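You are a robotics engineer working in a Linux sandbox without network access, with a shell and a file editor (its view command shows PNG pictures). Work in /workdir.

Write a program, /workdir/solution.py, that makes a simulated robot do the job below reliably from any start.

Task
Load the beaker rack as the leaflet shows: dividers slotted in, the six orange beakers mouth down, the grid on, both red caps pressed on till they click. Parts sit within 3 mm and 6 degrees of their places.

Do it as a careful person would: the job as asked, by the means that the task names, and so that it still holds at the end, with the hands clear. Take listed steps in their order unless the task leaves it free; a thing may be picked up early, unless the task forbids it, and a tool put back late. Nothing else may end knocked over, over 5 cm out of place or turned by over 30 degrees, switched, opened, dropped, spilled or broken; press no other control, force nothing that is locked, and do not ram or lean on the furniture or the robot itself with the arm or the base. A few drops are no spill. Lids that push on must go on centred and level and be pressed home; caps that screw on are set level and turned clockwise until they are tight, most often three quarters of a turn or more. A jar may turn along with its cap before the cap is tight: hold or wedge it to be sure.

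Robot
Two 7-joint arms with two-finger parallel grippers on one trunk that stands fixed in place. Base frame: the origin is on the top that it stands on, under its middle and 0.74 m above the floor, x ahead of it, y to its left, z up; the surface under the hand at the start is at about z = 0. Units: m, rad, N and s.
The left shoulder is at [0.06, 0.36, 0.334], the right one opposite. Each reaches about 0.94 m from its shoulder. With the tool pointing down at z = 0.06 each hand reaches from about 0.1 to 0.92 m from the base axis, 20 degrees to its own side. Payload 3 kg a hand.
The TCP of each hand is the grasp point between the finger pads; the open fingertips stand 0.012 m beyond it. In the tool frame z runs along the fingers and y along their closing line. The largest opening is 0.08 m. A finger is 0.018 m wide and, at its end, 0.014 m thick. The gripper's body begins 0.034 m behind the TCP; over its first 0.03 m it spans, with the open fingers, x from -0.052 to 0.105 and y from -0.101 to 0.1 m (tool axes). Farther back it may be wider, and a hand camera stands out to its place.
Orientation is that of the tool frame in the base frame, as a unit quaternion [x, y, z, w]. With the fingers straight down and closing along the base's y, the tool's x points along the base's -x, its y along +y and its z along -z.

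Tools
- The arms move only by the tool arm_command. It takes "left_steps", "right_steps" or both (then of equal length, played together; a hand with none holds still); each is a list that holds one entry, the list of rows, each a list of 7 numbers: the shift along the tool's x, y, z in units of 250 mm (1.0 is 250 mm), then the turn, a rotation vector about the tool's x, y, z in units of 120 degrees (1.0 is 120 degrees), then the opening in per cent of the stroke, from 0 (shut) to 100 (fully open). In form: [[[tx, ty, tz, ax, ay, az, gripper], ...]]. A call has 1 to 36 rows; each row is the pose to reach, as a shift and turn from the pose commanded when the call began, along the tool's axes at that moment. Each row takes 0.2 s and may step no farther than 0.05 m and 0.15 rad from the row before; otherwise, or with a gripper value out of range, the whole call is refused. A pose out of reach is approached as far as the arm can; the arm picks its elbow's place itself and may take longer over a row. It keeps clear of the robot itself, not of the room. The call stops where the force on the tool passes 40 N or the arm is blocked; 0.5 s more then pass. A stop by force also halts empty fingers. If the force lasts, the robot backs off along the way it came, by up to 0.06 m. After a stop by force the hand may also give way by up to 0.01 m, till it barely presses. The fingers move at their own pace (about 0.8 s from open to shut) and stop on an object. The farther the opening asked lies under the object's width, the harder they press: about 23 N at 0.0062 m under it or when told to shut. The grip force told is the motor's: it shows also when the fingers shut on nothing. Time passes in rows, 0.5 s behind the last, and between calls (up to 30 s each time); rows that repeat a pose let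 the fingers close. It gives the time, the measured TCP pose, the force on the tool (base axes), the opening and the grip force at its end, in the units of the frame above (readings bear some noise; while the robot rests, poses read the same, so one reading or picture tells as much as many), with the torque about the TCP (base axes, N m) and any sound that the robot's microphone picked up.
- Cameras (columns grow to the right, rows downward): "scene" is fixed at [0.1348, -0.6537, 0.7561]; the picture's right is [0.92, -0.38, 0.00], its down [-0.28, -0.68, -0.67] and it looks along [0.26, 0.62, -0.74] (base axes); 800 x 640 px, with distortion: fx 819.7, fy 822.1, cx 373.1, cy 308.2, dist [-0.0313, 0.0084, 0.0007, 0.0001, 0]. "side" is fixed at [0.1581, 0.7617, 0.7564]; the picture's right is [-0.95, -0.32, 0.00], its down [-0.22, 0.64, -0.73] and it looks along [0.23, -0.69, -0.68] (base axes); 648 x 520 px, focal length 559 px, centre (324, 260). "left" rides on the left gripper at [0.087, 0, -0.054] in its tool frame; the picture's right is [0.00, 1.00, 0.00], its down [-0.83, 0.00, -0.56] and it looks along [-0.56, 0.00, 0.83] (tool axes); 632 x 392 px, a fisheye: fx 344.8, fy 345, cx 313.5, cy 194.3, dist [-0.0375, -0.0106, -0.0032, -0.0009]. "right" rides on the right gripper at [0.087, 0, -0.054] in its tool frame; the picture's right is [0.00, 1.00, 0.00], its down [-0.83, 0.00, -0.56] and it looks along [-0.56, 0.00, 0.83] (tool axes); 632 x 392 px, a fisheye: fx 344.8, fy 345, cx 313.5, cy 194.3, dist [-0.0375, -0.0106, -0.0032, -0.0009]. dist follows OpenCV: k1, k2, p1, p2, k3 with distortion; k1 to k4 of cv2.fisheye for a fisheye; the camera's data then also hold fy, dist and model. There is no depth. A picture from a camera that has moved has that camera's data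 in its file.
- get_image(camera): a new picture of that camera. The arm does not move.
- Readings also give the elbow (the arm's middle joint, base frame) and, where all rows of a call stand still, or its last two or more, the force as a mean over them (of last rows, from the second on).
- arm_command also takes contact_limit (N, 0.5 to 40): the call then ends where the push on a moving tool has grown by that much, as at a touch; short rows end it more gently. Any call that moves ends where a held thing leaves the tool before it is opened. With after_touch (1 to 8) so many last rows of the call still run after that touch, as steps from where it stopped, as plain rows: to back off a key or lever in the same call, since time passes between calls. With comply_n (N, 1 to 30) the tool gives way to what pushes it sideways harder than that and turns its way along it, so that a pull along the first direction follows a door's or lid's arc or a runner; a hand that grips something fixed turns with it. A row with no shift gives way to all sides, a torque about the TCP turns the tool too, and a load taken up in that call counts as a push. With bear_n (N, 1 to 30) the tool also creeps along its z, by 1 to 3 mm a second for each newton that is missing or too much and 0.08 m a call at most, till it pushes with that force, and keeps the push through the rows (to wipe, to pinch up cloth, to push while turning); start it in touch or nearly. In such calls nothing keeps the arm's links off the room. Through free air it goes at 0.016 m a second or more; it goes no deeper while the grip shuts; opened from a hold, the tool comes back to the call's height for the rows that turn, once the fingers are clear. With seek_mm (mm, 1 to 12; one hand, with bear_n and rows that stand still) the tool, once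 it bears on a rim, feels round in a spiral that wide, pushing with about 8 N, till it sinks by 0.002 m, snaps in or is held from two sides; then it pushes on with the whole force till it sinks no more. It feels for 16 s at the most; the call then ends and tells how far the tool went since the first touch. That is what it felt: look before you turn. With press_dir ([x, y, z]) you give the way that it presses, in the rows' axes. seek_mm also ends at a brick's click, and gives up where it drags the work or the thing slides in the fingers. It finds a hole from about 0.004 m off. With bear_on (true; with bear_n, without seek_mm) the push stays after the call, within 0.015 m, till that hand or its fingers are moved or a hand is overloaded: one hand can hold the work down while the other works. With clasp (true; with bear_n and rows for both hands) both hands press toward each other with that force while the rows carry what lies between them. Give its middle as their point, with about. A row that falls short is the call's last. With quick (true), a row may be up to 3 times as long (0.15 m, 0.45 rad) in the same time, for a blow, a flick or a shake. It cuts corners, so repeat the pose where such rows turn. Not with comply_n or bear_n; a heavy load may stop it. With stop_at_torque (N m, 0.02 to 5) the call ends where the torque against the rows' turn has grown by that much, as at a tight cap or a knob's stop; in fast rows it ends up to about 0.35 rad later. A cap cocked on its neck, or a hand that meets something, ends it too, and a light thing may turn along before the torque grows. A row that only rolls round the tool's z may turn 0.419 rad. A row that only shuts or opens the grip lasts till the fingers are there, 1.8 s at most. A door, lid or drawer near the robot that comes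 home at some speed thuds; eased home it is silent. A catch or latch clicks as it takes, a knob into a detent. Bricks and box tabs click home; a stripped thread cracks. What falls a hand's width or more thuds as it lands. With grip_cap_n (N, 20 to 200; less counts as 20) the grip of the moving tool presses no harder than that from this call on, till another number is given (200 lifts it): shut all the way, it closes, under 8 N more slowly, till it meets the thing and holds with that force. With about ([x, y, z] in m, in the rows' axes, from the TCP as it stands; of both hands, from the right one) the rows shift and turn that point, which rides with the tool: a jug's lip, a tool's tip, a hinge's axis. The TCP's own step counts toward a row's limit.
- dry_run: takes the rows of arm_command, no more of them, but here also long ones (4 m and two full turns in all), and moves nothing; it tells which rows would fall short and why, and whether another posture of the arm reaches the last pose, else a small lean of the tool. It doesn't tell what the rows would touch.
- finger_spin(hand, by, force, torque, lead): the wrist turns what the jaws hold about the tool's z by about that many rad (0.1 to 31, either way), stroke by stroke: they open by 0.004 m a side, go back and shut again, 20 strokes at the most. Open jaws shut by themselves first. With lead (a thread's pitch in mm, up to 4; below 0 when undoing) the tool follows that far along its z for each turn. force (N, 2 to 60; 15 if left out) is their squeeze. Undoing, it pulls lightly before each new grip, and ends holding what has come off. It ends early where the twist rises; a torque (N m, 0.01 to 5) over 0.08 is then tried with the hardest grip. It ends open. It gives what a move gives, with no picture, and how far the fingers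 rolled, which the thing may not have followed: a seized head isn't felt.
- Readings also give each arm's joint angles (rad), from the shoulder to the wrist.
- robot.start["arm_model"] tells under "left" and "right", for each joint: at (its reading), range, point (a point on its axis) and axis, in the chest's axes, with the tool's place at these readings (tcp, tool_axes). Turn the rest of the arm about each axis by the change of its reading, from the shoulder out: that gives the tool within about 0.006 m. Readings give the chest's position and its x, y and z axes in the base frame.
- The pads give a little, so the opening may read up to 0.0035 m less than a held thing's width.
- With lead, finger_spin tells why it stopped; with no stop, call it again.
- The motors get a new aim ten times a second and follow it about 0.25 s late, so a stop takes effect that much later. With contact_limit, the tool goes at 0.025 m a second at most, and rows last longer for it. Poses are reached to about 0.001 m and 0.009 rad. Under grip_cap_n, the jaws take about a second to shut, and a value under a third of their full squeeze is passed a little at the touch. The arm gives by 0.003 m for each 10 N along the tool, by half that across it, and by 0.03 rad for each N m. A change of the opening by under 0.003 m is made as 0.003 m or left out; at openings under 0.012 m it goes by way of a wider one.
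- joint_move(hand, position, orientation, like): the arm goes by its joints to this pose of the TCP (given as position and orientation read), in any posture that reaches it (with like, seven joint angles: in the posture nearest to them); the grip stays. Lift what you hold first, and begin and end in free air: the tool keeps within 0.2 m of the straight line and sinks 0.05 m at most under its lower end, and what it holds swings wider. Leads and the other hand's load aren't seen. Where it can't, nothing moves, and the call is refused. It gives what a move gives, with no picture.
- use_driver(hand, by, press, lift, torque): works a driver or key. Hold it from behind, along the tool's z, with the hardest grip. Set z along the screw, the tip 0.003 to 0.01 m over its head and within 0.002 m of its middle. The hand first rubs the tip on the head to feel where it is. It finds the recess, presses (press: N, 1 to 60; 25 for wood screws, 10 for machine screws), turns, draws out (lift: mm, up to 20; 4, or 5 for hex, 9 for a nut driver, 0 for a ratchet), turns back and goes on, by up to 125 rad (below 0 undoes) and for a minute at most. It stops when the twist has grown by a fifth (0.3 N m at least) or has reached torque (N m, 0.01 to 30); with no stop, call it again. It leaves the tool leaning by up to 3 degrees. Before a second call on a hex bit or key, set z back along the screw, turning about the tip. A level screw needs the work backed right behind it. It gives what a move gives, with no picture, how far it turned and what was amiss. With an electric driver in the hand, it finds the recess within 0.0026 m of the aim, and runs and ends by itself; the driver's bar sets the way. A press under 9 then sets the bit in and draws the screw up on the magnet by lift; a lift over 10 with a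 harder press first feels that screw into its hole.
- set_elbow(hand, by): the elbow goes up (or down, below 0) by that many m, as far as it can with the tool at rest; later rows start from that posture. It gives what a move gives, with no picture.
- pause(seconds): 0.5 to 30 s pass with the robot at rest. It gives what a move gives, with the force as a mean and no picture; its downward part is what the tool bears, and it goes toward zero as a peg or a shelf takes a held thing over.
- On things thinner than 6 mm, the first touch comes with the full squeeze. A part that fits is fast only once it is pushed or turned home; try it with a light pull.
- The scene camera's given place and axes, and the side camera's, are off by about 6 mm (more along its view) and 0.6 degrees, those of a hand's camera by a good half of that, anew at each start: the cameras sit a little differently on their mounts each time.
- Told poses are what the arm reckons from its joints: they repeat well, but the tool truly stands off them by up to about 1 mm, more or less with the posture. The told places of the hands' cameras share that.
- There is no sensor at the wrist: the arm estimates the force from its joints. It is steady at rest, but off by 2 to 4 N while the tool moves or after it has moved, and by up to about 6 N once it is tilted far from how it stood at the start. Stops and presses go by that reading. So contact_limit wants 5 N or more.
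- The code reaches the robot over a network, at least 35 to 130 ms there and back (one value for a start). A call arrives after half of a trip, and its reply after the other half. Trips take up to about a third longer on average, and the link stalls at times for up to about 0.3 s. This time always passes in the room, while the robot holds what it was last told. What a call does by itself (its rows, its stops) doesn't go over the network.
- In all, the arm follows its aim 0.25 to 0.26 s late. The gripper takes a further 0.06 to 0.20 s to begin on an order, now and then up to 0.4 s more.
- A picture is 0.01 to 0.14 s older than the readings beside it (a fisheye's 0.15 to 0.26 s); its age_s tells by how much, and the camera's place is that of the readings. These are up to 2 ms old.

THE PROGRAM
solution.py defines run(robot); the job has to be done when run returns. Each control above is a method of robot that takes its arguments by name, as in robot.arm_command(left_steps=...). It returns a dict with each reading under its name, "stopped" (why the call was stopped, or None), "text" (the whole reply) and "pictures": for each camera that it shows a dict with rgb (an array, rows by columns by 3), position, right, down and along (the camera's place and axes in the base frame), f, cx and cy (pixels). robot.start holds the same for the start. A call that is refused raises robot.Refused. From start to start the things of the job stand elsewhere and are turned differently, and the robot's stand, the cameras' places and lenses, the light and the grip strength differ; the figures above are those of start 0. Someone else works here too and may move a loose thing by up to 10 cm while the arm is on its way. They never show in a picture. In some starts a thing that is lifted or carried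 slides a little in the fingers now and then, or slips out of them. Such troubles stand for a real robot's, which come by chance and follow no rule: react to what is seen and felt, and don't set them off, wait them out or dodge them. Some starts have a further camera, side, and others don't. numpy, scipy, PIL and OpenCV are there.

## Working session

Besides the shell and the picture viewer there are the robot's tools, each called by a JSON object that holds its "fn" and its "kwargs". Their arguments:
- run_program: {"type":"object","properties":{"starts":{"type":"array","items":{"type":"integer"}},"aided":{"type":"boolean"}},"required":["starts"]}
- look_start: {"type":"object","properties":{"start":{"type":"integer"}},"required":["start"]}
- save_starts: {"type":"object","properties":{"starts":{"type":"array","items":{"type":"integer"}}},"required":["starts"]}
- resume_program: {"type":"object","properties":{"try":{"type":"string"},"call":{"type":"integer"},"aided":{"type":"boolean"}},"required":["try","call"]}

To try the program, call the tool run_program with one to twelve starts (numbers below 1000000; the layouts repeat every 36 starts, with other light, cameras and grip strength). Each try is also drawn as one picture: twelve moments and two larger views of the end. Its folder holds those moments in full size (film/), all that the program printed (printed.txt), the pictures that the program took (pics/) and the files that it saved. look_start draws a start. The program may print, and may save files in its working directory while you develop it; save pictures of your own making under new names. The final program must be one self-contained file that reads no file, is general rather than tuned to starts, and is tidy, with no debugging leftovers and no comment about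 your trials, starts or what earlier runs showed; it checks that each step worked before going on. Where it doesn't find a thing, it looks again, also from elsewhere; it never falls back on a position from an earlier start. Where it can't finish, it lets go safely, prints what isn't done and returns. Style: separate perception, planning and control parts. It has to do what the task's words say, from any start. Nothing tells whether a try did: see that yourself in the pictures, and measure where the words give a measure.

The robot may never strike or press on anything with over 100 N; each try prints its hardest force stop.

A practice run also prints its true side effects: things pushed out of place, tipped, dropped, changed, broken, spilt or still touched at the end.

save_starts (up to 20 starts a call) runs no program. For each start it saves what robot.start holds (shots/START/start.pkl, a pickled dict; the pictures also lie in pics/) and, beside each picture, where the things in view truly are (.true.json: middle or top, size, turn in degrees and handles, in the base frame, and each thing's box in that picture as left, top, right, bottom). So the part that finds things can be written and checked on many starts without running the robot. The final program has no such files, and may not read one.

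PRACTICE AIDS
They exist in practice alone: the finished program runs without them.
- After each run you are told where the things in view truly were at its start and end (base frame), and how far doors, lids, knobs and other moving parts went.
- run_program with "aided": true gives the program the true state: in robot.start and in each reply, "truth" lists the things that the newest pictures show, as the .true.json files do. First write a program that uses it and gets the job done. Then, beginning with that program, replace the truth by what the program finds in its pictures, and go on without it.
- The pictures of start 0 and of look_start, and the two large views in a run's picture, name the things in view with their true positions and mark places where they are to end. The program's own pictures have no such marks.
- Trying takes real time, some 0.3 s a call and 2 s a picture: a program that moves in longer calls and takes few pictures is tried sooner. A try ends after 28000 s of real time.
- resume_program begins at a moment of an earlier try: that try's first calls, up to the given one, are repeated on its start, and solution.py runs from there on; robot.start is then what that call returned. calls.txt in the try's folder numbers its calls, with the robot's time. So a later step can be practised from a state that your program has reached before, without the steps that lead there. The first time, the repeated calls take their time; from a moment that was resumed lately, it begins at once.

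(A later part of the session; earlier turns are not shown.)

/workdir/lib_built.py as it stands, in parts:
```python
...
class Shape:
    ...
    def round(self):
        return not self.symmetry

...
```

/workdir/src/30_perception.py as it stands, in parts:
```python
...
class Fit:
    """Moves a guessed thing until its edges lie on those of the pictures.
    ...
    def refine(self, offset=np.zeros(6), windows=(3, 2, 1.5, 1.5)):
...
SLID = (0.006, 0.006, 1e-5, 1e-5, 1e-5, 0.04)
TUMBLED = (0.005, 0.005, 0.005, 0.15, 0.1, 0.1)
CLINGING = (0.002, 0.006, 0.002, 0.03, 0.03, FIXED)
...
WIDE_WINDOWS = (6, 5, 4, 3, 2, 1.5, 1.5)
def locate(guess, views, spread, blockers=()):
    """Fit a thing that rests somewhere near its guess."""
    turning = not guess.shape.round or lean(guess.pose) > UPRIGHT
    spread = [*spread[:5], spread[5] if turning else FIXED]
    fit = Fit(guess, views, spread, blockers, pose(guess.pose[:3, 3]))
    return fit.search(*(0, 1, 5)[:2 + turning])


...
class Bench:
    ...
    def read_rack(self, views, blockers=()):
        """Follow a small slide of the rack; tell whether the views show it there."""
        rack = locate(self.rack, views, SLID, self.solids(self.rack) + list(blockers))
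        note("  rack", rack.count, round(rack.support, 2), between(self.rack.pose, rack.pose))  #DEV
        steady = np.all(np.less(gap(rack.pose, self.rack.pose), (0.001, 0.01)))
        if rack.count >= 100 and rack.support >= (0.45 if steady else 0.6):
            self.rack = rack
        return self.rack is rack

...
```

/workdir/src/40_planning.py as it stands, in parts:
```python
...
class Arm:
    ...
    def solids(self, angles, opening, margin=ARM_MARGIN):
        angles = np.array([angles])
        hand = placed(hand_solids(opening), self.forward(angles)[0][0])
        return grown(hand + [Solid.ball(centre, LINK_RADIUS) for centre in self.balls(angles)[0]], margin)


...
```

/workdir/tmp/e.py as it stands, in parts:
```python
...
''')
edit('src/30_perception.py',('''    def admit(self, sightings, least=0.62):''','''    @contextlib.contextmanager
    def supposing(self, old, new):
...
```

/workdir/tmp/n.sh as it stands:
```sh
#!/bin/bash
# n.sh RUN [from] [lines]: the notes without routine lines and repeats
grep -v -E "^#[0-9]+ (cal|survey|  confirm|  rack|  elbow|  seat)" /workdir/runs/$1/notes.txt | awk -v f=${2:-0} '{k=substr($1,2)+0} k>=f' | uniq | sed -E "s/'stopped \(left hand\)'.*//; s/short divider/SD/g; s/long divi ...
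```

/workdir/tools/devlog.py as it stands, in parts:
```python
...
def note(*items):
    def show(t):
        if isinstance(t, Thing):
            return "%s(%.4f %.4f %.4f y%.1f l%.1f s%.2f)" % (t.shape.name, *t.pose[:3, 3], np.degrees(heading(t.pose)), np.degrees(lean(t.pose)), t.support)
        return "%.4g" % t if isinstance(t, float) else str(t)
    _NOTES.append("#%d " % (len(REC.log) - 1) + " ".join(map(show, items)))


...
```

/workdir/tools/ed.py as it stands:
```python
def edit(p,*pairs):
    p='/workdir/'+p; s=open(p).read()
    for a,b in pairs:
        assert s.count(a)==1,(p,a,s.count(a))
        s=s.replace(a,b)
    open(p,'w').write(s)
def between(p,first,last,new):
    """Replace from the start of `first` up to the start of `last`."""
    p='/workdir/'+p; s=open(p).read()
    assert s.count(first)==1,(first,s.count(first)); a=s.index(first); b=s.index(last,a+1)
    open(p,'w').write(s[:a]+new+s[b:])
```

```bash
cd /workdir; export PYTHONPATH=$PYTHONPATH:/workdir:/workdir/tools OMP_NUM_THREADS=1 OPENBLAS_NUM_THREADS=1
cp -r src old/src_036
python - <<'E'
from ed import edit
edit('src/30_perception.py',
('''        """Follow a small slide of the rack; tell whether the views show it there."""
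        rack = locate(self.rack, views, SLID, self.solids(self.rack) + list(blockers))
''','''        """Follow a small slide of the rack, or its rocking on the mat's edge; tell whether the views show it."""
        blockers = self.solids(self.rack) + list(blockers)
        rack = locate(self.rack, views, SLID, blockers)
        if len(views) >= 3:
            rocked = Fit(rack, views, ROCKED, blockers).refine(windows=WIDE_WINDOWS)
            note("  rocked", round(rack.support, 2), round(rocked.support, 2), between(rack.pose, rocked.pose))  #DEV
            rack = rocked if rocked.support > rack.support + 0.05 else rack
'''),
('''TUMBLED = (0.005''','''ROCKED = (0.006, 0.006, 0.002, 0.02, 0.02, 0.04)
TUMBLED = (0.005'''))
E
cat tools/build.sh; tools/build.sh dev; sed -i 's/|  rack|/|  rack|  rocked|/' tmp/n.sh; cat src/40_planning.py | sed -n 330,700p
```

```text
#!/bin/bash
# build.sh [dev] [job file]: joins src/ into solution.py.  SET='python lines' and FROM='run call' are for dev builds.
cd /workdir
JOB=${2:-src/60_job.py}
{ for f in src/[0-5]*.py; do cat $f; printf '\n\n'; done; cat $JOB; } > tmp/joined.py
grep -v '#DEV$' tmp/joined.py > lib_built.py
if [ "$1" = dev ]; then python3 - <<'PY'
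import os,pickle,base64
extra=os.environ.get('SET','')
if os.environ.get('FROM'):
    run,call=os.environ['FROM'].split(); states=pickle.load(open(f'runs/{run}/states.pkl','rb'))
    call=max(k for k in states if k<=int(call)); print('resume at call',call)
    extra+='\nRESUME = __import__("pickle").loads(__import__("base64").b64decode(%r))'%base64.b64encode(pickle.dumps(states[call]))
open('solution.py','w').write(open('tmp/joined.py').read()+open('tools/devlog.py').read().replace('#DROPS#',extra))
PY
else cp lib_built.py solution.py; fi
python3 -c "import ast;ast.parse(open('solution.py').read());ast.parse(open('lib_built.py').read())"
        for skew, pitch in itertools.product(np.radians(np.arange(22.5, 180, 22.5)), (60, 90, 120)):
            tool = pose(shape.middle) @ turn(X, skew) @ downward(0, pitch * DEGREE) @ shift(z=-0.008)
            grips.append(Grip(tool, CAP_HEIGHT * (math.sin(skew) + abs(math.cos(skew))), 2.5, play=0.012))
        return fitting(shape, grips)
    if shape is GRID:
        stem = [(shift(x, 0, GRID_PLATE / 2) @ tool, 0.022) for x in (0.108, 0.116) for tool in sweep]
        rim = [(shift(x, y, GRID_PLATE / 2) @ turn(X, math.pi / 2) @ tool, GRID_PLATE)
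               for x, y in ((0.118, 0), *itertools.product((0, 0.0535, -0.0535), (0.04,))) for tool in sweep]
        return fitting(shape, [Grip(tool @ shift(z=-back), width, 1)
                               for tool, width in stem + rim for back in (0, 0.005)])
    half, middle = shape.solids[0].half[0] - 0.008, DIVIDER_HEIGHT / 2
    stations = np.linspace(-half, half, 9)
    rim = [(x, z) for x in stations for z in (0.007, DIVIDER_HEIGHT - 0.007)] + [(half, middle), (-half, middle)]
    grips = [Grip(shift(x, 0, z) @ tool, DIVIDER_THICKNESS, 0.8 + 8 * abs(x)) for x, z in rim for tool in sweep]
    for x, pitch, roll, flip in itertools.product(stations, (0, 15, -15, 30, -30), (0, 9, -9, 18, -18), (0, math.pi)):
        tool = shift(x, 0, middle) @ turn(X, math.pi / 2) @ downward(flip, pitch * DEGREE) @ turn(X, roll * DEGREE)
        tips = apply(tool, [(along, across, FINGERTIP) for along in (0.009, -0.009) for across in (middle, -middle)])
        depth = tips[:, 1].reshape(2, 2).max(0).min() - DIVIDER_THICKNESS / 2
        grips.append(Grip(shift(y=-depth) @ tool, DIVIDER_HEIGHT * math.cos(roll * DEGREE),
                          1 + 8 * abs(x) + 0.05 * abs(pitch) + 0.05 * abs(roll), graze=True))
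    return fitting(shape, grips)


@cache
def spins(shape):
    """The turns about its own axis that leave a thing as it is."""
    return np.array([turn(Z, angle) for angle in np.arange(0, 2 * math.pi - 0.01, shape.symmetry or 10 * DEGREE)])


def backed_off(tools, distance):
    """The tools drawn back along their pads, as steeply upward as that goes."""
    closing = tools[..., :3, 1]
    backed = tools.copy()
    backed[..., :3, 3] += distance * unit(Z - closing * closing[..., 2:])
    return backed


def lowest(tools, skin):
    return (tools[..., 2, :3] @ skin.T).min(-1) + tools[..., 2, 3]


def hovering(tools, skin, height):
    """The tools backed off and raised until the skin passes over that height."""
    raised = backed_off(tools, BACK_OFF)
    raised[..., 2, 3] += np.maximum(0, height + HEADROOM - lowest(raised, skin))
    return raised


# ---- what to do next --------------------------------------------------------

@dataclass(eq=False)
class Take:
    """An arm's hold on a thing; `tool` is the grip's pose with the spin that suits the thing where it is."""

    side: str
    thing: Thing
    grip: Grip
    tool: np.ndarray = None
    mark: float = 0.0


@dataclass(eq=False)
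class Move:
    """A thing's way to a pose: into its place, to the other hand's grip, or else onto the table."""

    take: Take
    goal: np.ndarray
    mark: float
    place: Place = None
    partner: Grip = None


@dataclass(eq=False)
class Drag:
    """Shut fingertips on a thing that cannot be gripped where it lies, and the way to draw it along."""

    side: str
    thing: Thing
    tool: np.ndarray
    way: np.ndarray
    mark: float


def best(options):
    return max(options, key=lambda option: option.mark, default=None)


def opposite(side):
    return SIDES[1 - SIDES.index(side)]


class Planner:
    """Chooses things, arms, grips and goals."""

    def __init__(self, arms, bench):
        self.arms, self.bench = arms, bench
        self.parked = {side: arm.solids(arm.solve([parking(arm)])[0][0], STROKE) for side, arm in arms.items()}
        self.shunned = []

    def shun(self, side, tool):
        """Remember a pose at which an arm met with trouble."""
        self.shunned.append((side, tool))

    def wariness(self, side, tools):
        """How much each of the tool poses is to be avoided for its likeness to shunned ones."""
        toll = np.zeros(tools.shape[:-2])
        for tool in (tool for troubled, tool in self.shunned if troubled == side):
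            apart = np.linalg.norm(tools[..., :3, :3] - tool[:3, :3], axis=(-2, -1))
            toll += 1.2 * np.exp(-(apart / 0.6) ** 2) * (np.linalg.norm((tools - tool)[..., :3, 3], axis=-1) < 0.03)
        return toll

    def overhead(self, side):
        """What an arm has to keep clear of while it hovers over the things."""
        return [slab(self.bench.height()), *self.bench.tall(), *self.parked[opposite(side)]]

    def next_move(self, shape):
        """The best thing of a shape to take next, and where to bring it."""
        things = self.bench.lying(shape)
        things = [thing for thing in things if self.bench.on_rack(thing)] or things
        usual = self.takes(things, usual_grips(shape))
        return self.seating(usual) or self.roundabout(usual + self.takes(things, other_grips(shape)))

    def roundabout(self, takes):
        if takes and takes[0].thing.shape.round:
            moves = (self.relay([take for take in takes if take.thing is thing])
                     for thing in dict.fromkeys(take.thing for take in takes))
            return next(filter(None, moves), None)
        return self.seating(takes) or self.handover(takes)

    def rate(self, side, shape, poses, grips, jaws, near):
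        """Marks (grips by poses of a thing) for the room that a hand has among the near solids, and on its way."""
        arm, bench = self.arms[side], self.bench
        tools = poses[None] @ np.array([grip.tool for grip in grips])[:, None]
        marks = np.full(tools.shape[:2], -np.inf)
        steep = tools[..., 2, 2] < -STEEP
        room = np.full(marks.shape, -1.0)
        if steep.any():
            room[steep] = arm.solve(tools[steep])[1]
        near, height, high = near + [slab(0)], bench.height(), self.overhead(side)
        for row in np.flatnonzero((room > 0).any(1)):
            grip, columns = grips[row], np.flatnonzero(room[row] > 0)
            there = backed_off(tools[row, columns], 0.004 * grip.graze)
            low = Space(arm, near, getattr(grip, jaws))
            free = nearest(carried(low.skin, there), near, 0.02)
            free[nearest(carried(skin_of(finger_solids(grip.width)[::3], 0.004), there), near, 0.02) < 0] = -1
            if not (free > TIGHT).any():
                continue
            columns, there, free = (values[free > TIGHT] for values in (columns, there, free))
            above = Space(arm, high, STROKE, placed(shape.solids, inverse(grip.tool)))
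            top = hovering(there, above.skin, height)
            free = np.minimum(free, low.clearance(there)[1])
            for passed in (backed_off(there, BACK_OFF / 2), backed_off(there, BACK_OFF), (there + top) / 2):
                free = np.minimum(free, nearest(carried(low.skin, passed), near, 0.02))
                local = np.linalg.inv(poses[columns]) @ passed
                free[nearest(carried(low.skin, local), shape.solids) < 0] = -1
            top_room, top_free = above.clearance(top)
            least = np.minimum(room[row, columns], top_room)
            mark = 2 * np.minimum(free / 0.008, 1) + 5 * np.minimum(free, 0.02)
            mark += np.minimum(least / 0.25, 1) + 0.1 * least
            mark -= np.maximum(0, np.linalg.norm(there[:, :3, 3] - arm.shoulder, axis=1) - 0.55)
            marks[row, columns] = np.where((free > TIGHT) & (top_room > 0.02) & (top_free > 0.012), mark, -np.inf)
        return marks - self.wariness(side, tools)

    def takes(self, things, grips, without=()):
        """For each arm, thing and grip the best spin, the best first."""
        found = []
        for side, thing in itertools.product(self.arms, things if grips else []):
            turned = spins(thing.shape)
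            near = self.bench.solids(thing, *without)
            marks = self.rate(side, thing.shape, thing.pose @ turned, grips, "taking", near)
            found += [Take(side, thing, grip, turned[row.argmax()] @ grip.tool, row.max() - grip.cost)
                      for grip, row in zip(grips, marks) if row.max() > -np.inf]
        return sorted(found, key=lambda take: -take.mark)

    def moves(self, takes, poses, without=(), place=None):
        """For the takes that can leave their thing at one of the poses, the best of those poses.

        At a place in the rack it is better if the camera faces the rack's middle.
        """
        found = []
        for side in self.arms:
            own = [take for take in takes if take.side == side]
            grips = list(dict.fromkeys(take.grip for take in own))
            if own:
                near = self.bench.solids(*(take.thing for take in own), *without)
                marks = self.rate(side, own[0].thing.shape, poses, grips, "leaving", near)
                tools = poses[None] @ np.array([grip.tool for grip in grips])[:, None]
                outward = ((tools[..., :3, 3] - self.bench.rack.middle) * tools[..., :3, 0]).sum(-1)
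                rows = dict(zip(grips, marks + 3 * outward.clip(-0.1, 0.1) * bool(place)))
                found += [Move(take, poses[rows[take.grip].argmax()], take.mark + rows[take.grip].max(), place)
                          for take in own if rows[take.grip].max() > -np.inf]
        return found

    def due(self, shape, without):
        """The vacant places, but for those whose part would hem in another of them."""
        bench, places = self.bench, self.bench.vacant(shape)

        def access(place, filled):
            near = bench.solids(*without)
            near += [solid for other in filled if other is not place for solid in bench.part(other).solids]
            poses = bench.part(place).pose @ spins(shape)
            return max(self.rate(side, shape, poses, usual_grips(shape), "leaving", near).max() for side in self.arms)

        needs = {place: min(ROOMY, access(place, []) - 0.3)
                 for place in places if len(places) > 1 and access(place, places) < ROOMY}
        return [place for place in places
                if all(place is other or access(other, [place]) >= need for other, need in needs.items())] or places

    def seating(self, takes, without=()):
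        """Share out the vacant places among the things, and begin with the hardest pair that is due."""
        if not takes:
            return None
        bench, things = self.bench, list(dict.fromkeys(take.thing for take in takes))
        staying = [thing for thing in bench.loose if thing not in [*things, *without]]
        places, table = bench.vacant(things[0].shape), []
        for place in places:
            part = bench.part(place)
            open_ = all(thing.distance(part.skin).min() > 0 for thing in staying)
            moves = self.moves(takes, part.pose @ spins(place.shape), without, place) if open_ else []
            table.append([best(move for move in moves if move.take.thing is thing) for thing in things])
        marks = np.array([[move.mark if move else -100 for move in row] for row in table])
        if marks.max() == -100:
            return None
        due = self.due(things[0].shape, [*things, *without])
        marks += 20 * np.array([[place in due] for place in places]) - 2 * marks.max(1, keepdims=True).clip(0)
        pairs = [table[row][column] for row, column in zip(*linear_sum_assignment(marks, maximize=True))]
        return min((move for move in pairs if move and move.place in due), key=lambda move: move.mark, default=None)

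    def spots(self, thing):
        """Bare places on the table for a thing, the handiest first."""
        bare = self.bench.bare
        room = footprint(self.bench.solids(thing), bare, 0.004)
        reach = np.abs(bare[:, 0] - 0.37) + 0.5 * np.abs(bare[:, 1])
        order = np.argsort(reach + np.linalg.norm(bare - thing.middle, axis=1) - 5 * np.minimum(room, 0.11))
        return bare[order[room[order] > 0.055]]

    def relay(self, takes):
        """Set a round thing down on bare table: upright, or else lying so that it can be stood up next."""
        thing = takes[0].thing
        shape, spots = thing.shape, self.spots(thing)[:36:2]
        tilts = (-14, 14) if shape is BEAKER else (-24, -12, 12, 24)
        for angles, spot in itertools.product([(0,), tilts], spots):
            move = best(self.moves(takes, rests(shape, spot, angles)))
            if move and self.seating(self.takes([Thing(shape, pose(spot))], usual_grips(shape), [thing]), [thing]):
                return move
        for angle, spot in itertools.product((LYING, 105, 118)[:1 + 2 * (shape is CAP)], spots[:6]):
            for goal in rests(shape, spot, (-angle, angle))[::3]:
                move = best(self.moves(takes, goal[None]))
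                onward = self.takes([Thing(shape, resting(shape, goal))], other_grips(shape), [thing]) if move else []
                if self.moves(onward, rests(shape, spot, (0, *tilts)), [thing]):
                    return move
        return None

    def shelving(self, takes):
        """Set a divider or the grid down upright on bare table, wherever there is room for it."""
        thing = takes[0].thing
        poses = np.array([pose(spot) @ turn(Z, yaw * DEGREE)
                          for spot in self.spots(thing)[:36:3] for yaw in range(0, 360, 30)])
        poses = poses[nearest(carried(thing.shape.skin, poses), self.bench.solids(thing)) > 0.02]
        return best(self.moves(takes, poses)) if len(poses) else None

    def drag(self, thing):
        """The way to draw a thing to where it can be taken, or at least toward more room; None if there is none."""
        bench, skin, near = self.bench, thing.skin, self.bench.solids(thing)
        ways = np.array([length * turn(Z, angle * DEGREE)[:3, 0]
                         for angle in range(0, 360, 10) for length in (0.04, 0.08, 0.12, 0.16)])
        start, *rooms = (nearest(skin + part * ways[:, None], near, 0.1) for part in np.linspace(0, 1, 7))
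        scraping = np.minimum(start, 0) - np.minimum(np.min(rooms, axis=0), 0)
        astray = np.linalg.norm(thing.middle + ways[:, None] - bench.bare, axis=2).min(1) - thing.middle[2]
        detour = np.linalg.norm(thing.middle + ways - self.spots(thing)[0], axis=1)
        gains = rooms[-1] - 5 * scraping - 0.4 * astray - 0.3 * detour
        open_ = (scraping < 0.003) & (astray < 0.1)
        drags = filter(None, (self.fingertip(thing, ways[k]) for k in np.argsort(-gains) if open_[k]))
        first = None
        for drag in itertools.islice(drags, 20):
            first = first or drag
            with bench.supposing(thing, Thing(thing.shape, pose(drag.way) @ thing.pose)):
                if self.next_move(thing.shape):
                    return drag
        return first

    def fingertip(self, thing, way):
        """The best hand and pose to draw a thing along that way, or None."""
        skin, near = thing.skin, self.bench.solids(thing)
        points = skin[np.argsort(0.3 * np.linalg.norm((skin - thing.middle)[:, :2], axis=1) - skin[:, 2])[:24:8]]
        attitudes = np.array([downward(yaw * DEGREE, pitch * DEGREE)
                              for yaw in range(0, 360, 15) for pitch in (0, 20, -20, 40, -40)])
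        tools = np.vstack([pose(point) @ attitudes @ shift(z=-FINGERTIP) for point in points])
        options = []
        for side, arm in self.arms.items():
            low, above = Space(arm, near + self.parked[opposite(side)], 0), Space(arm, self.overhead(side))
            passed = [pose(part * way + 0.004 * Z) @ tools for part in (0, 1, 0.33, 0.67)]
            tops = [above.clearance(hovering(poses, above.skin, self.bench.height())) for poses in passed[:2]]
            room, free = np.min([*map(low.clearance, passed), *np.subtract(tops, [[0], [0.009]])], axis=0)
            free = np.minimum(free, nearest(carried(BODY_SKIN, tools), thing.solids))
            marks = 100 * np.minimum(free, 0.012) + np.minimum(room, 0.3) - 5 * tools[:, 2, 2]
            marks -= self.wariness(side, tools)
            options += [Drag(side, thing, tools[k], way, marks[k])
                        for k in np.flatnonzero((room > 0.03) & (free > 0.003))]
        return best(options)

    def handover(self, takes):
        """Pass a divider or the grid to the other hand, which takes it from above."""
        if not takes:
            return None
        shape, gone = takes[0].thing.shape, [take.thing for take in takes]
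        grips = usual_grips(shape)
        seats = np.vstack([self.bench.rack.pose @ place.pose @ spins(shape) for place in self.bench.vacant(shape)])
        seat_marks = {side: self.rate(side, shape, seats, grips, "leaving", self.bench.solids(*gone)).max(1)
                      for side in self.arms}
        pairs = []
        for take in takes[:150]:
            holder = placed(hand_solids(take.grip.taking), take.grip.tool)
            for grip, mark in zip(grips, seat_marks[opposite(take.side)]):
                for spin in spins(shape) if mark > -np.inf else ():
                    partner = Grip(spin @ grip.tool, grip.width)
                    free = nearest(apply(partner.tool, hand_skin(partner.taking))[None], holder, 0.02)[0]
                    if free > 0.008:
                        pairs.append(Move(take, None, take.mark + mark - grip.cost + 100 * free, partner=partner))
        for move in sorted(pairs, key=lambda pair: -pair.mark)[:40]:
            move.goal = self.meeting(move)
            if move.goal is not None:
                return move
        return None

    def meeting(self, move):
        """A pose in the air at which both hands can hold the thing without crossing the arms, or None."""
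        bench, shape, side = self.bench, move.take.thing.shape, move.take.side
        holder, taker = self.arms[side], self.arms[opposite(side)]
        first, second = move.take.grip.tool[:3, 2], move.partner.tool[:3, 2]
        upright = pose(rotation=Rotation.align_vectors([-Z], [first + second])[0].as_matrix()) @ pose(-shape.middle)
        poses = np.array([shift(x, y, bench.height() + z) @ turn(Z, yaw * DEGREE) @ upright
                          for x, y, z in itertools.product((0.32, 0.4), (-0.12, 0, 0.12), (0.11, 0.16))
                          for yaw in range(0, 360, 15)])
        poses = poses[poses[:, :3, :3] @ unit(second - first) @ unit(holder.shoulder - taker.shoulder) > 0.2]
        around = [slab(bench.height()), *bench.tall()]
        held = placed(shape.solids, inverse(move.take.grip.tool))
        rooms = []
        for arm, grip, load in ((holder, move.take.grip, held), (taker, move.partner, [])):
            room, free = Space(arm, around, STROKE, load).clearance(poses @ grip.tool)
            rooms.append(np.where(free > SWING_MARGIN, np.minimum(room, 0.3), -1))
        room = np.min(rooms, axis=0)
        for index in np.argsort(0.5 * poses[:, 2, 3] - room)[:min(20, np.sum(room > 0.08))]:
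            thing = placed(shape.solids, poses[index])
            ways = [arm.solve([poses[index] @ grip.tool @ shift(z=-back) for back in (0, 0.5 * PARTING, PARTING)])
                    for arm, grip in ((holder, move.take.grip), (taker, move.partner))]
            (leaving, left), (coming, reached) = ways
            links = nearest(taker.balls(coming)[:, 6:], holder.solids(leaving[0], STROKE, 0), 0.1) - LINK_RADIUS
            giving = holder.solids(leaving[0], move.take.grip.taking, 0)
            taking = taker.solids(coming[0], move.partner.width, 0)
            hands = Space(taker, giving, move.partner.taking).free(coming)
            if (min(left.min(), reached.min()) > 0.03 and links.min() > 0.015 and hands.min() > 0.006
                    and Space(holder, around + taking + thing).route(leaving[-1], parking(holder))
                    and Space(taker, around + giving + thing, move.partner.taking).route(coming[-1], parking(taker))):
                return poses[index]
        return None


def rests(shape, spot, angles):
    """Poses of a round thing that touches the table at a spot, leaning by these degrees to all sides."""
    leaning = np.array([turn(Y, angle * DEGREE) @ pose(-shape.middle) for angle in angles])
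    leaning[:, 2, 3] -= lowest(leaning, shape.skin)
    return (pose(spot) @ spins(shape)[:, None] @ leaning).reshape(-1, 4, 4)


def resting(shape, matrix):
    """Where a thing comes to rest that is let go at this pose: upright, or rolled onto its side."""
    if lean(matrix) < 1:
        return pose(matrix[:3, 3] * (1, 1, 0)) @ turn(Z, heading(matrix))
    options = rests(shape, apply(matrix, shape.middle) * (1, 1, 0), (LYING,))
    return options[np.argmax(options[:, :3, 2] @ matrix[:3, 2])]
```

{"fn": "run_program", "kwargs": {"starts": [171,158,207,194,189,186,187,201,243,230]}}

```text
start 171: the program ran to its end; ended at 1429 s after 660 calls; force stops 0; side effects: none; picture: runs/037_start171/film.png
truly, at the start (base frame, m): small blue beaker rack middle [0.228, -0.017, 0.057], turned -127.0 degrees; long divider middle [0.335, 0.178, 0.036], turned 0.0 degrees; short divider middle [0.335, 0.23, 0.036], turned 0.0 degrees; short divider middle [0.335, 0.282, 0.036], turned 0.0 degrees; orange beaker middle [0.175, -0.241, 0.04], turned -27.0 degrees; orange beaker middle [0.265, -0.248, 0.04], turned 22.0 degrees; orange beaker middle [0.352, -0.216, 0.04], turned 7.0 degrees; orange beaker middle [0.36, -0.341, 0.04], turned 7.0 degrees; orange beaker middle [0.479, -0.174, 0.04], turned -29.0 degrees; orange beaker middle [0.504, -0.331, 0.04], turned -8.0 degrees; hold-down grid middle [0.482, 0.033, 0.014], turned -88.0 degrees; red locking cap middle [0.529, 0.238, 0.01], turned 97.0 degrees; red locking cap middle [0.35, 0.362, 0.01], turned -176.0 degrees; beaker rack leaflet middle [0.66, -0.041, 0.133], turned -89.0 degrees
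truly, at the end (base frame, m): small blue beaker rack middle [0.225, -0.017, 0.057], turned -127.0 degrees; long divider middle [0.226, -0.017, 0.036], turned -127.0 degrees; short divider middle [0.206, -0.045, 0.036], turned -36.0 degrees; short divider middle [0.245, 0.01, 0.036], turned -37.0 degrees; orange beaker middle [0.199, 0.003, 0.047], turned -84.0 degrees; orange beaker middle [0.292, 0.016, 0.05], turned 76.0 degrees; orange beaker middle [0.253, -0.037, 0.049], turned -11.0 degrees; orange beaker middle [0.238, 0.057, 0.048], turned 152.0 degrees; orange beaker middle [0.158, -0.052, 0.046], turned -147.0 degrees; orange beaker middle [0.211, -0.091, 0.048], turned -171.0 degrees; hold-down grid middle [0.224, -0.018, 0.105], turned -127.0 degrees; red locking cap middle [0.157, -0.108, 0.105], turned 121.0 degrees; red locking cap middle [0.291, 0.073, 0.109], turned 86.0 degrees; spacer sleeve middle [0.315, 0.545, 0.015], turned 0.0 degrees; black thumb nut middle [0.373, 0.545, 0.009], turned 0.0 degrees; knurled brass nozzle middle [0.431, 0.545, 0.02], turned 0.0 degrees
The rack is loaded.

start 158: the program ran to its end; ended at 1043 s after 505 calls; force stops 0; side effects: none; picture: runs/037_start158/film.png
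truly, at the start (base frame, m): 
truly, at the end (base frame, m): small blue beaker rack middle [0.235, -0.023, 0.057], turned 13.0 degrees; long divider middle [0.236, -0.023, 0.036], turned -167.0 degrees; short divider middle [0.269, -0.016, 0.036], turned -77.0 degrees; short divider middle [0.202, -0.031, 0.036], turned -77.0 degrees; orange beaker middle [0.161, -0.006, 0.048], turned 12.0 degrees; orange beaker middle [0.229, 0.01, 0.048], turned -54.0 degrees; orange beaker middle [0.178, -0.07, 0.048], turned 170.0 degrees; orange beaker middle [0.244, -0.056, 0.048], turned -15.0 degrees; orange beaker middle [0.295, 0.025, 0.048], turned -52.0 degrees; orange beaker middle [0.309, -0.041, 0.048], turned 53.0 degrees; hold-down grid middle [0.236, -0.023, 0.105], turned -167.0 degrees; red locking cap middle [0.346, 0.002, 0.107], turned 134.0 degrees; red locking cap middle [0.125, -0.048, 0.107], turned -18.0 degrees; spacer sleeve middle [0.315, 0.545, 0.015], turned 0.0 degrees; black thumb nut middle [0.373, 0.545, 0.009], turned 0.0 degrees; knurled brass nozzle middle [0.431, 0.545, 0.02], turned 0.0 degrees
The rack is loaded.

start 207: the program ran to its end; ended at 1206 s after 571 calls; force stops 0; side effects: none; picture: runs/037_start207/film.png
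truly, at the start (base frame, m): small blue beaker rack middle [0.228, -0.017, 0.057], turned -127.0 degrees; long divider middle [0.335, 0.178, 0.036], turned 0.0 degrees; short divider middle [0.335, 0.23, 0.036], turned 0.0 degrees; short divider middle [0.335, 0.282, 0.036], turned 0.0 degrees; orange beaker middle [0.175, -0.241, 0.04], turned -27.0 degrees; orange beaker middle [0.265, -0.248, 0.04], turned 22.0 degrees; orange beaker middle [0.352, -0.216, 0.04], turned 7.0 degrees; orange beaker middle [0.36, -0.341, 0.04], turned 7.0 degrees; orange beaker middle [0.479, -0.174, 0.04], turned -29.0 degrees; orange beaker middle [0.504, -0.331, 0.04], turned -8.0 degrees; hold-down grid middle [0.482, 0.033, 0.014], turned -88.0 degrees; red locking cap middle [0.529, 0.238, 0.01], turned 97.0 degrees; red locking cap middle [0.35, 0.362, 0.01], turned -176.0 degrees; beaker rack leaflet middle [0.66, -0.041, 0.133], turned -89.0 degrees
truly, at the end (base frame, m): small blue beaker rack middle [0.229, -0.016, 0.057], turned -127.0 degrees; long divider middle [0.228, -0.016, 0.036], turned 53.0 degrees; short divider middle [0.208, -0.043, 0.036], turned -37.0 degrees; short divider middle [0.249, 0.011, 0.036], turned -37.0 degrees; orange beaker middle [0.255, -0.038, 0.048], turned -34.0 degrees; orange beaker middle [0.296, 0.017, 0.048], turned 130.0 degrees; orange beaker middle [0.243, 0.058, 0.048], turned -92.0 degrees; orange beaker middle [0.202, 0.004, 0.048], turned -20.0 degrees; orange beaker middle [0.161, -0.049, 0.048], turned 104.0 degrees; orange beaker middle [0.215, -0.09, 0.048], turned -33.0 degrees; hold-down grid middle [0.229, -0.017, 0.105], turned -127.0 degrees; red locking cap middle [0.16, -0.106, 0.107], turned 110.0 degrees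; red locking cap middle [0.297, 0.074, 0.107], turned 67.0 degrees; spacer sleeve middle [0.315, 0.545, 0.015], turned 0.0 degrees; black thumb nut middle [0.373, 0.545, 0.009], turned 0.0 degrees; knurled brass nozzle middle [0.431, 0.545, 0.02], turned 0.0 degrees
The rack is loaded.

start 194: the program ran to its end; ended at 1147 s after 558 calls; force stops 0; side effects: none; picture: runs/037_start194/film.png
truly, at the start (base frame, m): 
truly, at the end (base frame, m): small blue beaker rack middle [0.235, -0.022, 0.057], turned 13.0 degrees; long divider middle [0.235, -0.022, 0.036], turned -167.0 degrees; short divider middle [0.269, -0.014, 0.036], turned -77.0 degrees; short divider middle [0.202, -0.03, 0.036], turned -77.0 degrees; orange beaker middle [0.161, -0.005, 0.048], turned 12.0 degrees; orange beaker middle [0.243, -0.056, 0.048], turned 103.0 degrees; orange beaker middle [0.178, -0.072, 0.048], turned 130.0 degrees; orange beaker middle [0.228, 0.011, 0.048], turned 135.0 degrees; orange beaker middle [0.293, 0.026, 0.048], turned -171.0 degrees; orange beaker middle [0.309, -0.041, 0.048], turned -127.0 degrees; hold-down grid middle [0.236, -0.022, 0.105], turned -167.0 degrees; red locking cap middle [0.125, -0.048, 0.107], turned -105.0 degrees; red locking cap middle [0.345, 0.003, 0.107], turned -48.0 degrees; spacer sleeve middle [0.315, 0.545, 0.015], turned 0.0 degrees; black thumb nut middle [0.373, 0.545, 0.009], turned 0.0 degrees; knurled brass nozzle middle [0.431, 0.545, 0.02], turned 0.0 degrees
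The rack is loaded.

start 189: the program ran to its end; ended at 1460 s after 703 calls; force stops 0; side effects: none; picture: runs/037_start189/film.png
truly, at the start (base frame, m): small blue beaker rack middle [0.25, 0.001, 0.057], turned 33.0 degrees; long divider middle [0.335, 0.178, 0.036], turned 0.0 degrees; short divider middle [0.335, 0.23, 0.036], turned 0.0 degrees; short divider middle [0.335, 0.282, 0.036], turned 0.0 degrees; orange beaker middle [0.26, -0.211, 0.04], turned 6.0 degrees; orange beaker middle [0.154, -0.244, 0.04], turned -11.0 degrees; orange beaker middle [0.35, -0.22, 0.04], turned -28.0 degrees; orange beaker middle [0.304, -0.355, 0.04], turned -5.0 degrees; orange beaker middle [0.444, -0.229, 0.04], turned 14.0 degrees; orange beaker middle [0.492, -0.336, 0.04], turned -26.0 degrees; hold-down grid middle [0.466, 0.023, 0.014], turned -88.0 degrees; red locking cap middle [0.561, 0.23, 0.01], turned 62.0 degrees; red locking cap middle [0.515, 0.238, 0.01], turned 3.0 degrees; beaker rack leaflet middle [0.649, -0.032, 0.133], turned -93.0 degrees
truly, at the end (base frame, m): small blue beaker rack middle [0.25, 0.001, 0.057], turned 33.0 degrees; long divider middle [0.25, 0.001, 0.036], turned -146.0 degrees; short divider middle [0.222, -0.018, 0.036], turned -56.0 degrees; short divider middle [0.279, 0.02, 0.036], turned -56.0 degrees; orange beaker middle [0.175, -0.008, 0.048], turned -10.0 degrees; orange beaker middle [0.233, 0.029, 0.048], turned -79.0 degrees; orange beaker middle [0.288, 0.067, 0.048], turned -15.0 degrees; orange beaker middle [0.269, -0.028, 0.048], turned 178.0 degrees; orange beaker middle [0.325, 0.01, 0.048], turned -42.0 degrees; orange beaker middle [0.213, -0.064, 0.048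], turned -146.0 degrees; hold-down grid middle [0.251, 0.001, 0.105], turned -146.0 degrees; red locking cap middle [0.156, -0.061, 0.107], turned 75.0 degrees; red locking cap middle [0.345, 0.064, 0.107], turned 16.0 degrees; knurled brass nozzle middle [0.431, 0.545, 0.02], turned 0.0 degrees; grey wash arm middle [0.255, 0.77, 0.011], turned -90.0 degrees; bearing ring middle [0.25, 0.545, 0.005], turned 0.0 degrees
The rack is loaded.

start 186: the program ran to its end; ended at 1038 s after 497 calls; force stops 0; side effects: none; picture: runs/037_start186/film.png
truly, at the start (base frame, m): small blue beaker rack middle [0.255, -0.011, 0.057], turned -160.0 degrees; long divider middle [0.335, 0.228, 0.036], turned 0.0 degrees; short divider middle [0.335, 0.28, 0.036], turned 0.0 degrees; short divider middle [0.335, 0.332, 0.036], turned 0.0 degrees; orange beaker middle [0.247, -0.168, 0.04], turned 3.0 degrees; orange beaker middle [0.133, -0.215, 0.04], turned 2.0 degrees; orange beaker middle [0.348, -0.169, 0.04], turned -2.0 degrees; orange beaker middle [0.299, -0.29, 0.04], turned -28.0 degrees; orange beaker middle [0.458, -0.164, 0.04], turned -30.0 degrees; orange beaker middle [0.473, -0.287, 0.04], turned 11.0 degrees; hold-down grid middle [0.48, 0.035, 0.014], turned -93.0 degrees; red locking cap middle [0.386, 0.446, 0.01], turned -124.0 degrees; red locking cap middle [0.181, 0.185, 0.01], turned 24.0 degrees; beaker rack leaflet middle [0.648, -0.013, 0.133], turned -90.0 degrees; steel rinse arm middle [0.36, 0.515, 0.007], turned 0.0 degrees; knurled brass nozzle middle [0.479, 0.595, 0.02], turned 0.0 degrees
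truly, at the end (base frame, m): small blue beaker rack middle [0.255, -0.009, 0.057], turned -160.0 degrees; long divider middle [0.255, -0.009, 0.036], turned -160.0 degrees; short divider middle [0.287, 0.003, 0.036], turned -70.0 degrees; short divider middle [0.224, -0.02, 0.036], turned -69.0 degrees; orange beaker middle [0.204, -0.064, 0.048], turned 63.0 degrees; orange beaker middle [0.244, 0.022, 0.048], turned -88.0 degrees; orange beaker middle [0.267, -0.041, 0.048], turned 148.0 degrees; orange beaker middle [0.18, -0.001, 0.048], turned 152.0 degrees; orange beaker middle [0.331, -0.017, 0.048], turned -30.0 degrees; orange beaker middle [0.308, 0.046, 0.048], turned 1.0 degrees; hold-down grid middle [0.255, -0.009, 0.105], turned 20.0 degrees; red locking cap middle [0.361, 0.03, 0.107], turned 67.0 degrees; red locking cap middle [0.149, -0.048, 0.107], turned 94.0 degrees; spacer sleeve middle [0.315, 0.595, 0.015], turned 0.0 degrees; black thumb nut middle [0.373, 0.595, 0.009], turned 0.0 degrees; knurled brass nozzle middle [0.431, 0.595, 0.02], turned 0.0 degrees
The rack is loaded.

start 187: the program ran to its end; ended at 1209 s after 584 calls; force stops 0; side effects: none; picture: runs/037_start187/film.png
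truly, at the start (base frame, m): 
truly, at the end (base frame, m): small blue beaker rack middle [0.239, -0.038, 0.057], turned 21.0 degrees; long divider middle [0.239, -0.038, 0.036], turned -160.0 degrees; short divider middle [0.271, -0.027, 0.036], turned -69.0 degrees; short divider middle [0.207, -0.05, 0.036], turned -69.0 degrees; orange beaker middle [0.227, -0.007, 0.048], turned -13.0 degrees; orange beaker middle [0.164, -0.031, 0.048], turned 39.0 degrees; orange beaker middle [0.251, -0.07, 0.048], turned -1.0 degrees; orange beaker middle [0.188, -0.094, 0.048], turned 83.0 degrees; orange beaker middle [0.29, 0.018, 0.048], turned 179.0 degrees; orange beaker middle [0.314, -0.046, 0.048], turned -80.0 degrees; hold-down grid middle [0.24, -0.038, 0.105], turned -159.0 degrees; red locking cap middle [0.345, 0.001, 0.107], turned 141.0 degrees; red locking cap middle [0.133, -0.078, 0.107], turned 109.0 degrees; spacer sleeve middle [0.315, 0.545, 0.015], turned 0.0 degrees; black thumb nut middle [0.373, 0.545, 0.009], turned 0.0 degrees; knurled brass nozzle middle [0.431, 0.545, 0.02], turned 0.0 degrees
The rack is loaded.

start 201: the program ran to its end; ended at 1056 s after 506 calls; force stops 0; side effects: none; picture: runs/037_start201/film.png
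truly, at the start (base frame, m): 
truly, at the end (base frame, m): small blue beaker rack middle [0.273, -0.053, 0.057], turned 12.0 degrees; long divider middle [0.273, -0.054, 0.036], turned 12.0 degrees; short divider middle [0.24, -0.061, 0.036], turned 102.0 degrees; short divider middle [0.306, -0.047, 0.036], turned -78.0 degrees; orange beaker middle [0.346, -0.073, 0.048], turned 130.0 degrees; orange beaker middle [0.332, -0.006, 0.048], turned 127.0 degrees; orange beaker middle [0.2, -0.034, 0.048], turned 117.0 degrees; orange beaker middle [0.266, -0.019, 0.048], turned -10.0 degrees; orange beaker middle [0.28, -0.086, 0.048], turned 40.0 degrees; orange beaker middle [0.214, -0.101, 0.048], turned 25.0 degrees; hold-down grid middle [0.274, -0.054, 0.105], turned -168.0 degrees; red locking cap middle [0.384, -0.03, 0.107], turned 116.0 degrees; red locking cap middle [0.163, -0.076, 0.107], turned -70.0 degrees; grey wash arm middle [0.255, 0.72, 0.011], turned -90.0 degrees; spacer sleeve middle [0.315, 0.495, 0.015], turned 0.0 degrees; black thumb nut middle [0.373, 0.495, 0.009], turned 0.0 degrees
The rack is loaded.

start 243: the program ran to its end; ended at 1109 s after 537 calls; force stops 0; side effects: none; picture: runs/037_start243/film.png
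truly, at the start (base frame, m): small blue beaker rack middle [0.228, -0.017, 0.057], turned -127.0 degrees; long divider middle [0.335, 0.178, 0.036], turned 0.0 degrees; short divider middle [0.335, 0.23, 0.036], turned 0.0 degrees; short divider middle [0.335, 0.282, 0.036], turned 0.0 degrees; orange beaker middle [0.175, -0.241, 0.04], turned -27.0 degrees; orange beaker middle [0.265, -0.248, 0.04], turned 22.0 degrees; orange beaker middle [0.352, -0.216, 0.04], turned 7.0 degrees; orange beaker middle [0.36, -0.341, 0.04], turned 7.0 degrees; orange beaker middle [0.479, -0.174, 0.04], turned -29.0 degrees; orange beaker middle [0.504, -0.331, 0.04], turned -8.0 degrees; hold-down grid middle [0.482, 0.033, 0.014], turned -88.0 degrees; red locking cap middle [0.529, 0.238, 0.01], turned 97.0 degrees; red locking cap middle [0.35, 0.362, 0.01], turned -176.0 degrees; beaker rack leaflet middle [0.66, -0.041, 0.133], turned -89.0 degrees; steel rinse arm middle [0.36, 0.465, 0.007], turned 0.0 degrees; knurled brass nozzle middle [0.479, 0.545, 0.02], turned 0.0 degrees
truly, at the end (base frame, m): small blue beaker rack middle [0.229, -0.016, 0.057], turned -127.0 degrees; long divider middle [0.229, -0.016, 0.036], turned -127.0 degrees; short divider middle [0.209, -0.043, 0.036], turned -38.0 degrees; short divider middle [0.25, 0.011, 0.036], turned -38.0 degrees; orange beaker middle [0.203, 0.004, 0.048], turned -85.0 degrees; orange beaker middle [0.297, 0.017, 0.048], turned 125.0 degrees; orange beaker middle [0.16, -0.049, 0.048], turned -121.0 degrees; orange beaker middle [0.243, 0.058, 0.048], turned 150.0 degrees; orange beaker middle [0.256, -0.036, 0.048], turned 124.0 degrees; orange beaker middle [0.215, -0.091, 0.048], turned -32.0 degrees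; hold-down grid middle [0.229, -0.017, 0.105], turned 53.0 degrees; red locking cap middle [0.298, 0.074, 0.107], turned -70.0 degrees; red locking cap middle [0.16, -0.106, 0.107], turned -133.0 degrees; spacer sleeve middle [0.315, 0.545, 0.015], turned 0.0 degrees; black thumb nut middle [0.373, 0.545, 0.009], turned 0.0 degrees; knurled brass nozzle middle [0.431, 0.545, 0.02], turned 0.0 degrees
The rack is loaded.

start 230: the program ran to its end; ended at 772 s after 362 calls; force stops 0; side effects: none; picture: runs/037_start230/film.png
truly, at the start (base frame, m): 
truly, at the end (base frame, m): 
Stopped: a beaker is nowhere to be seen.
Not done: 6 x beaker not in place; 1 x grid not in place; 2 x cap not in place
```

```bash
cd /workdir; W=190 tmp/n.sh 037_start230 150 80
```

```text
#154 pick left SD(0.3350 0.2820 0.0078 y0.2 l0.1 s0.94) moved [0.5 -0.1 -0.2 -0.1 -0.0 -0.0] grip [27.0 0.0 50.0 -0.0 -156.0 -0.0]
#160 gripped 0.0041 36.9
#172     > {'stopped': 'row 20 (left hand): the force on the tool changed b'}
#172 inserted left True [-0.2 0.2 -0.0 -0.0 0.1 0.1] [0.1, 2.9, 2.1]
#185 move 5.16 place
#192 pick left SD(0.3347 0.2300 0.0080 y0.3 l0.3 s0.91) moved [0.3 -0.3 -0.0 -0.3 -0.1 0.0] grip [27.0 0.0 50.0 -0.0 -156.0 -0.0]
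#198 gripped 0.0041 36.9
#209     > {'stopped': 'row 20 (left hand): the force on the tool changed b'}
#209 inserted left True [0.4 0.0 -0.4 0.0 -0.3 0.0] [-1.5, 1.9, 2.2]
#221 move 3.55 place
#232 pick right beaker(0.2186 -0.3306 -0.0011 y0.0 l0.2 s0.97) moved [-0.1 0.1 -0.3 0.2 0.2 0.0] grip [0.0 0.0 81.0 -0.0 -136.0 -0.0]
#238 gripped 0.0467 16.9
#241     > {'stopped': 'row 4 (right hand): the held thing left the tool; t', 'heard': 'thud'}
#241 SETBACK the beaker is lost [ 234.3 -270.5  253.1]
#242     > {'heard': 'thud, thud'}
#256 search [ 237.  -269.1   30. ] beaker(0.2018 -0.2186 -0.0012 y0.0 l0.2 s0.98) beaker(0.3562 -0.2264 -0.0017 y-0.0 l0.1 s0.97) beaker(0.4671 -0.1930 -0.0016 y-0.0 l0.2 s0.97) beaker(0.441
#269 search [ 200. -300.   30.] beaker(0.2018 -0.2186 -0.0012 y0.0 l0.2 s0.98) beaker(0.3562 -0.2264 -0.0017 y-0.0 l0.1 s0.97) beaker(0.4671 -0.1930 -0.0016 y-0.0 l0.2 s0.97) beaker(0.4417 -
#282 search [ 450. -300.   30.] beaker(0.2018 -0.2186 -0.0012 y0.0 l0.2 s0.98) beaker(0.3562 -0.2264 -0.0017 y-0.0 l0.1 s0.97) beaker(0.4671 -0.1930 -0.0016 y-0.0 l0.2 s0.97) beaker(0.4417 -
#295 suspect beaker(0.3601 0.1910 0.0264 y-56.3 l86.7 s0.15) 234
#295 suspect beaker(0.2895 0.1920 0.0283 y-122.1 l92.3 s0.12) 285
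#295 suspect beaker(0.2898 0.1934 0.0292 y-123.2 l93.9 s0.11) 292
#295 search [235.9 -22.7  30. ] beaker(0.2018 -0.2186 -0.0012 y0.0 l0.2 s0.98) beaker(0.3562 -0.2264 -0.0017 y-0.0 l0.1 s0.97) beaker(0.4671 -0.1930 -0.0016 y-0.0 l0.2 s0.97) beaker(0.4417 -
#308 suspect beaker(0.3548 0.2457 0.0276 y-2.1 l88.2 s0.53) 159
#318   close beaker(0.3548 0.2417 0.0325 y-4.1 l90.3 s0.10) 233
#318 search [200.   0.  30.] beaker(0.2018 -0.2186 -0.0012 y0.0 l0.2 s0.98) beaker(0.3562 -0.2264 -0.0017 y-0.0 l0.1 s0.97) beaker(0.4671 -0.1930 -0.0016 y-0.0 l0.2 s0.97) beaker(0.4417 -0.2
#333 suspect beaker(0.3951 0.2556 0.0368 y26.5 l97.6 s0.13) 298
#333 suspect beaker(0.3685 0.1952 0.0299 y-51.3 l90.8 s0.10) 279
#333 search [450.   0.  30.] beaker(0.2018 -0.2186 -0.0012 y0.0 l0.2 s0.98) beaker(0.3562 -0.2264 -0.0017 y-0.0 l0.1 s0.97) beaker(0.4671 -0.1930 -0.0016 y-0.0 l0.2 s0.97) beaker(0.4417 -0.2
#346 search [200. 300.  30.] beaker(0.2018 -0.2186 -0.0012 y0.0 l0.2 s0.98) beaker(0.3562 -0.2264 -0.0017 y-0.0 l0.1 s0.97) beaker(0.4671 -0.1930 -0.0016 y-0.0 l0.2 s0.97) beaker(0.4417 -0.2
#361 suspect beaker(0.3167 0.2559 0.0327 y-179.1 l84.7 s0.19) 321
#361 suspect beaker(0.3168 0.2558 0.0328 y-178.9 l84.6 s0.19) 321
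#361 suspect beaker(0.3487 0.2226 0.0342 y-102.7 l93.2 s0.11) 318
#361 search [450. 300.  30.] beaker(0.2018 -0.2186 -0.0012 y0.0 l0.2 s0.98) beaker(0.3562 -0.2264 -0.0017 y-0.0 l0.1 s0.97) beaker(0.4671 -0.1930 -0.0016 y-0.0 l0.2 s0.97) beaker(0.4417 -0.2
#362 wall 967 cpu 193
```

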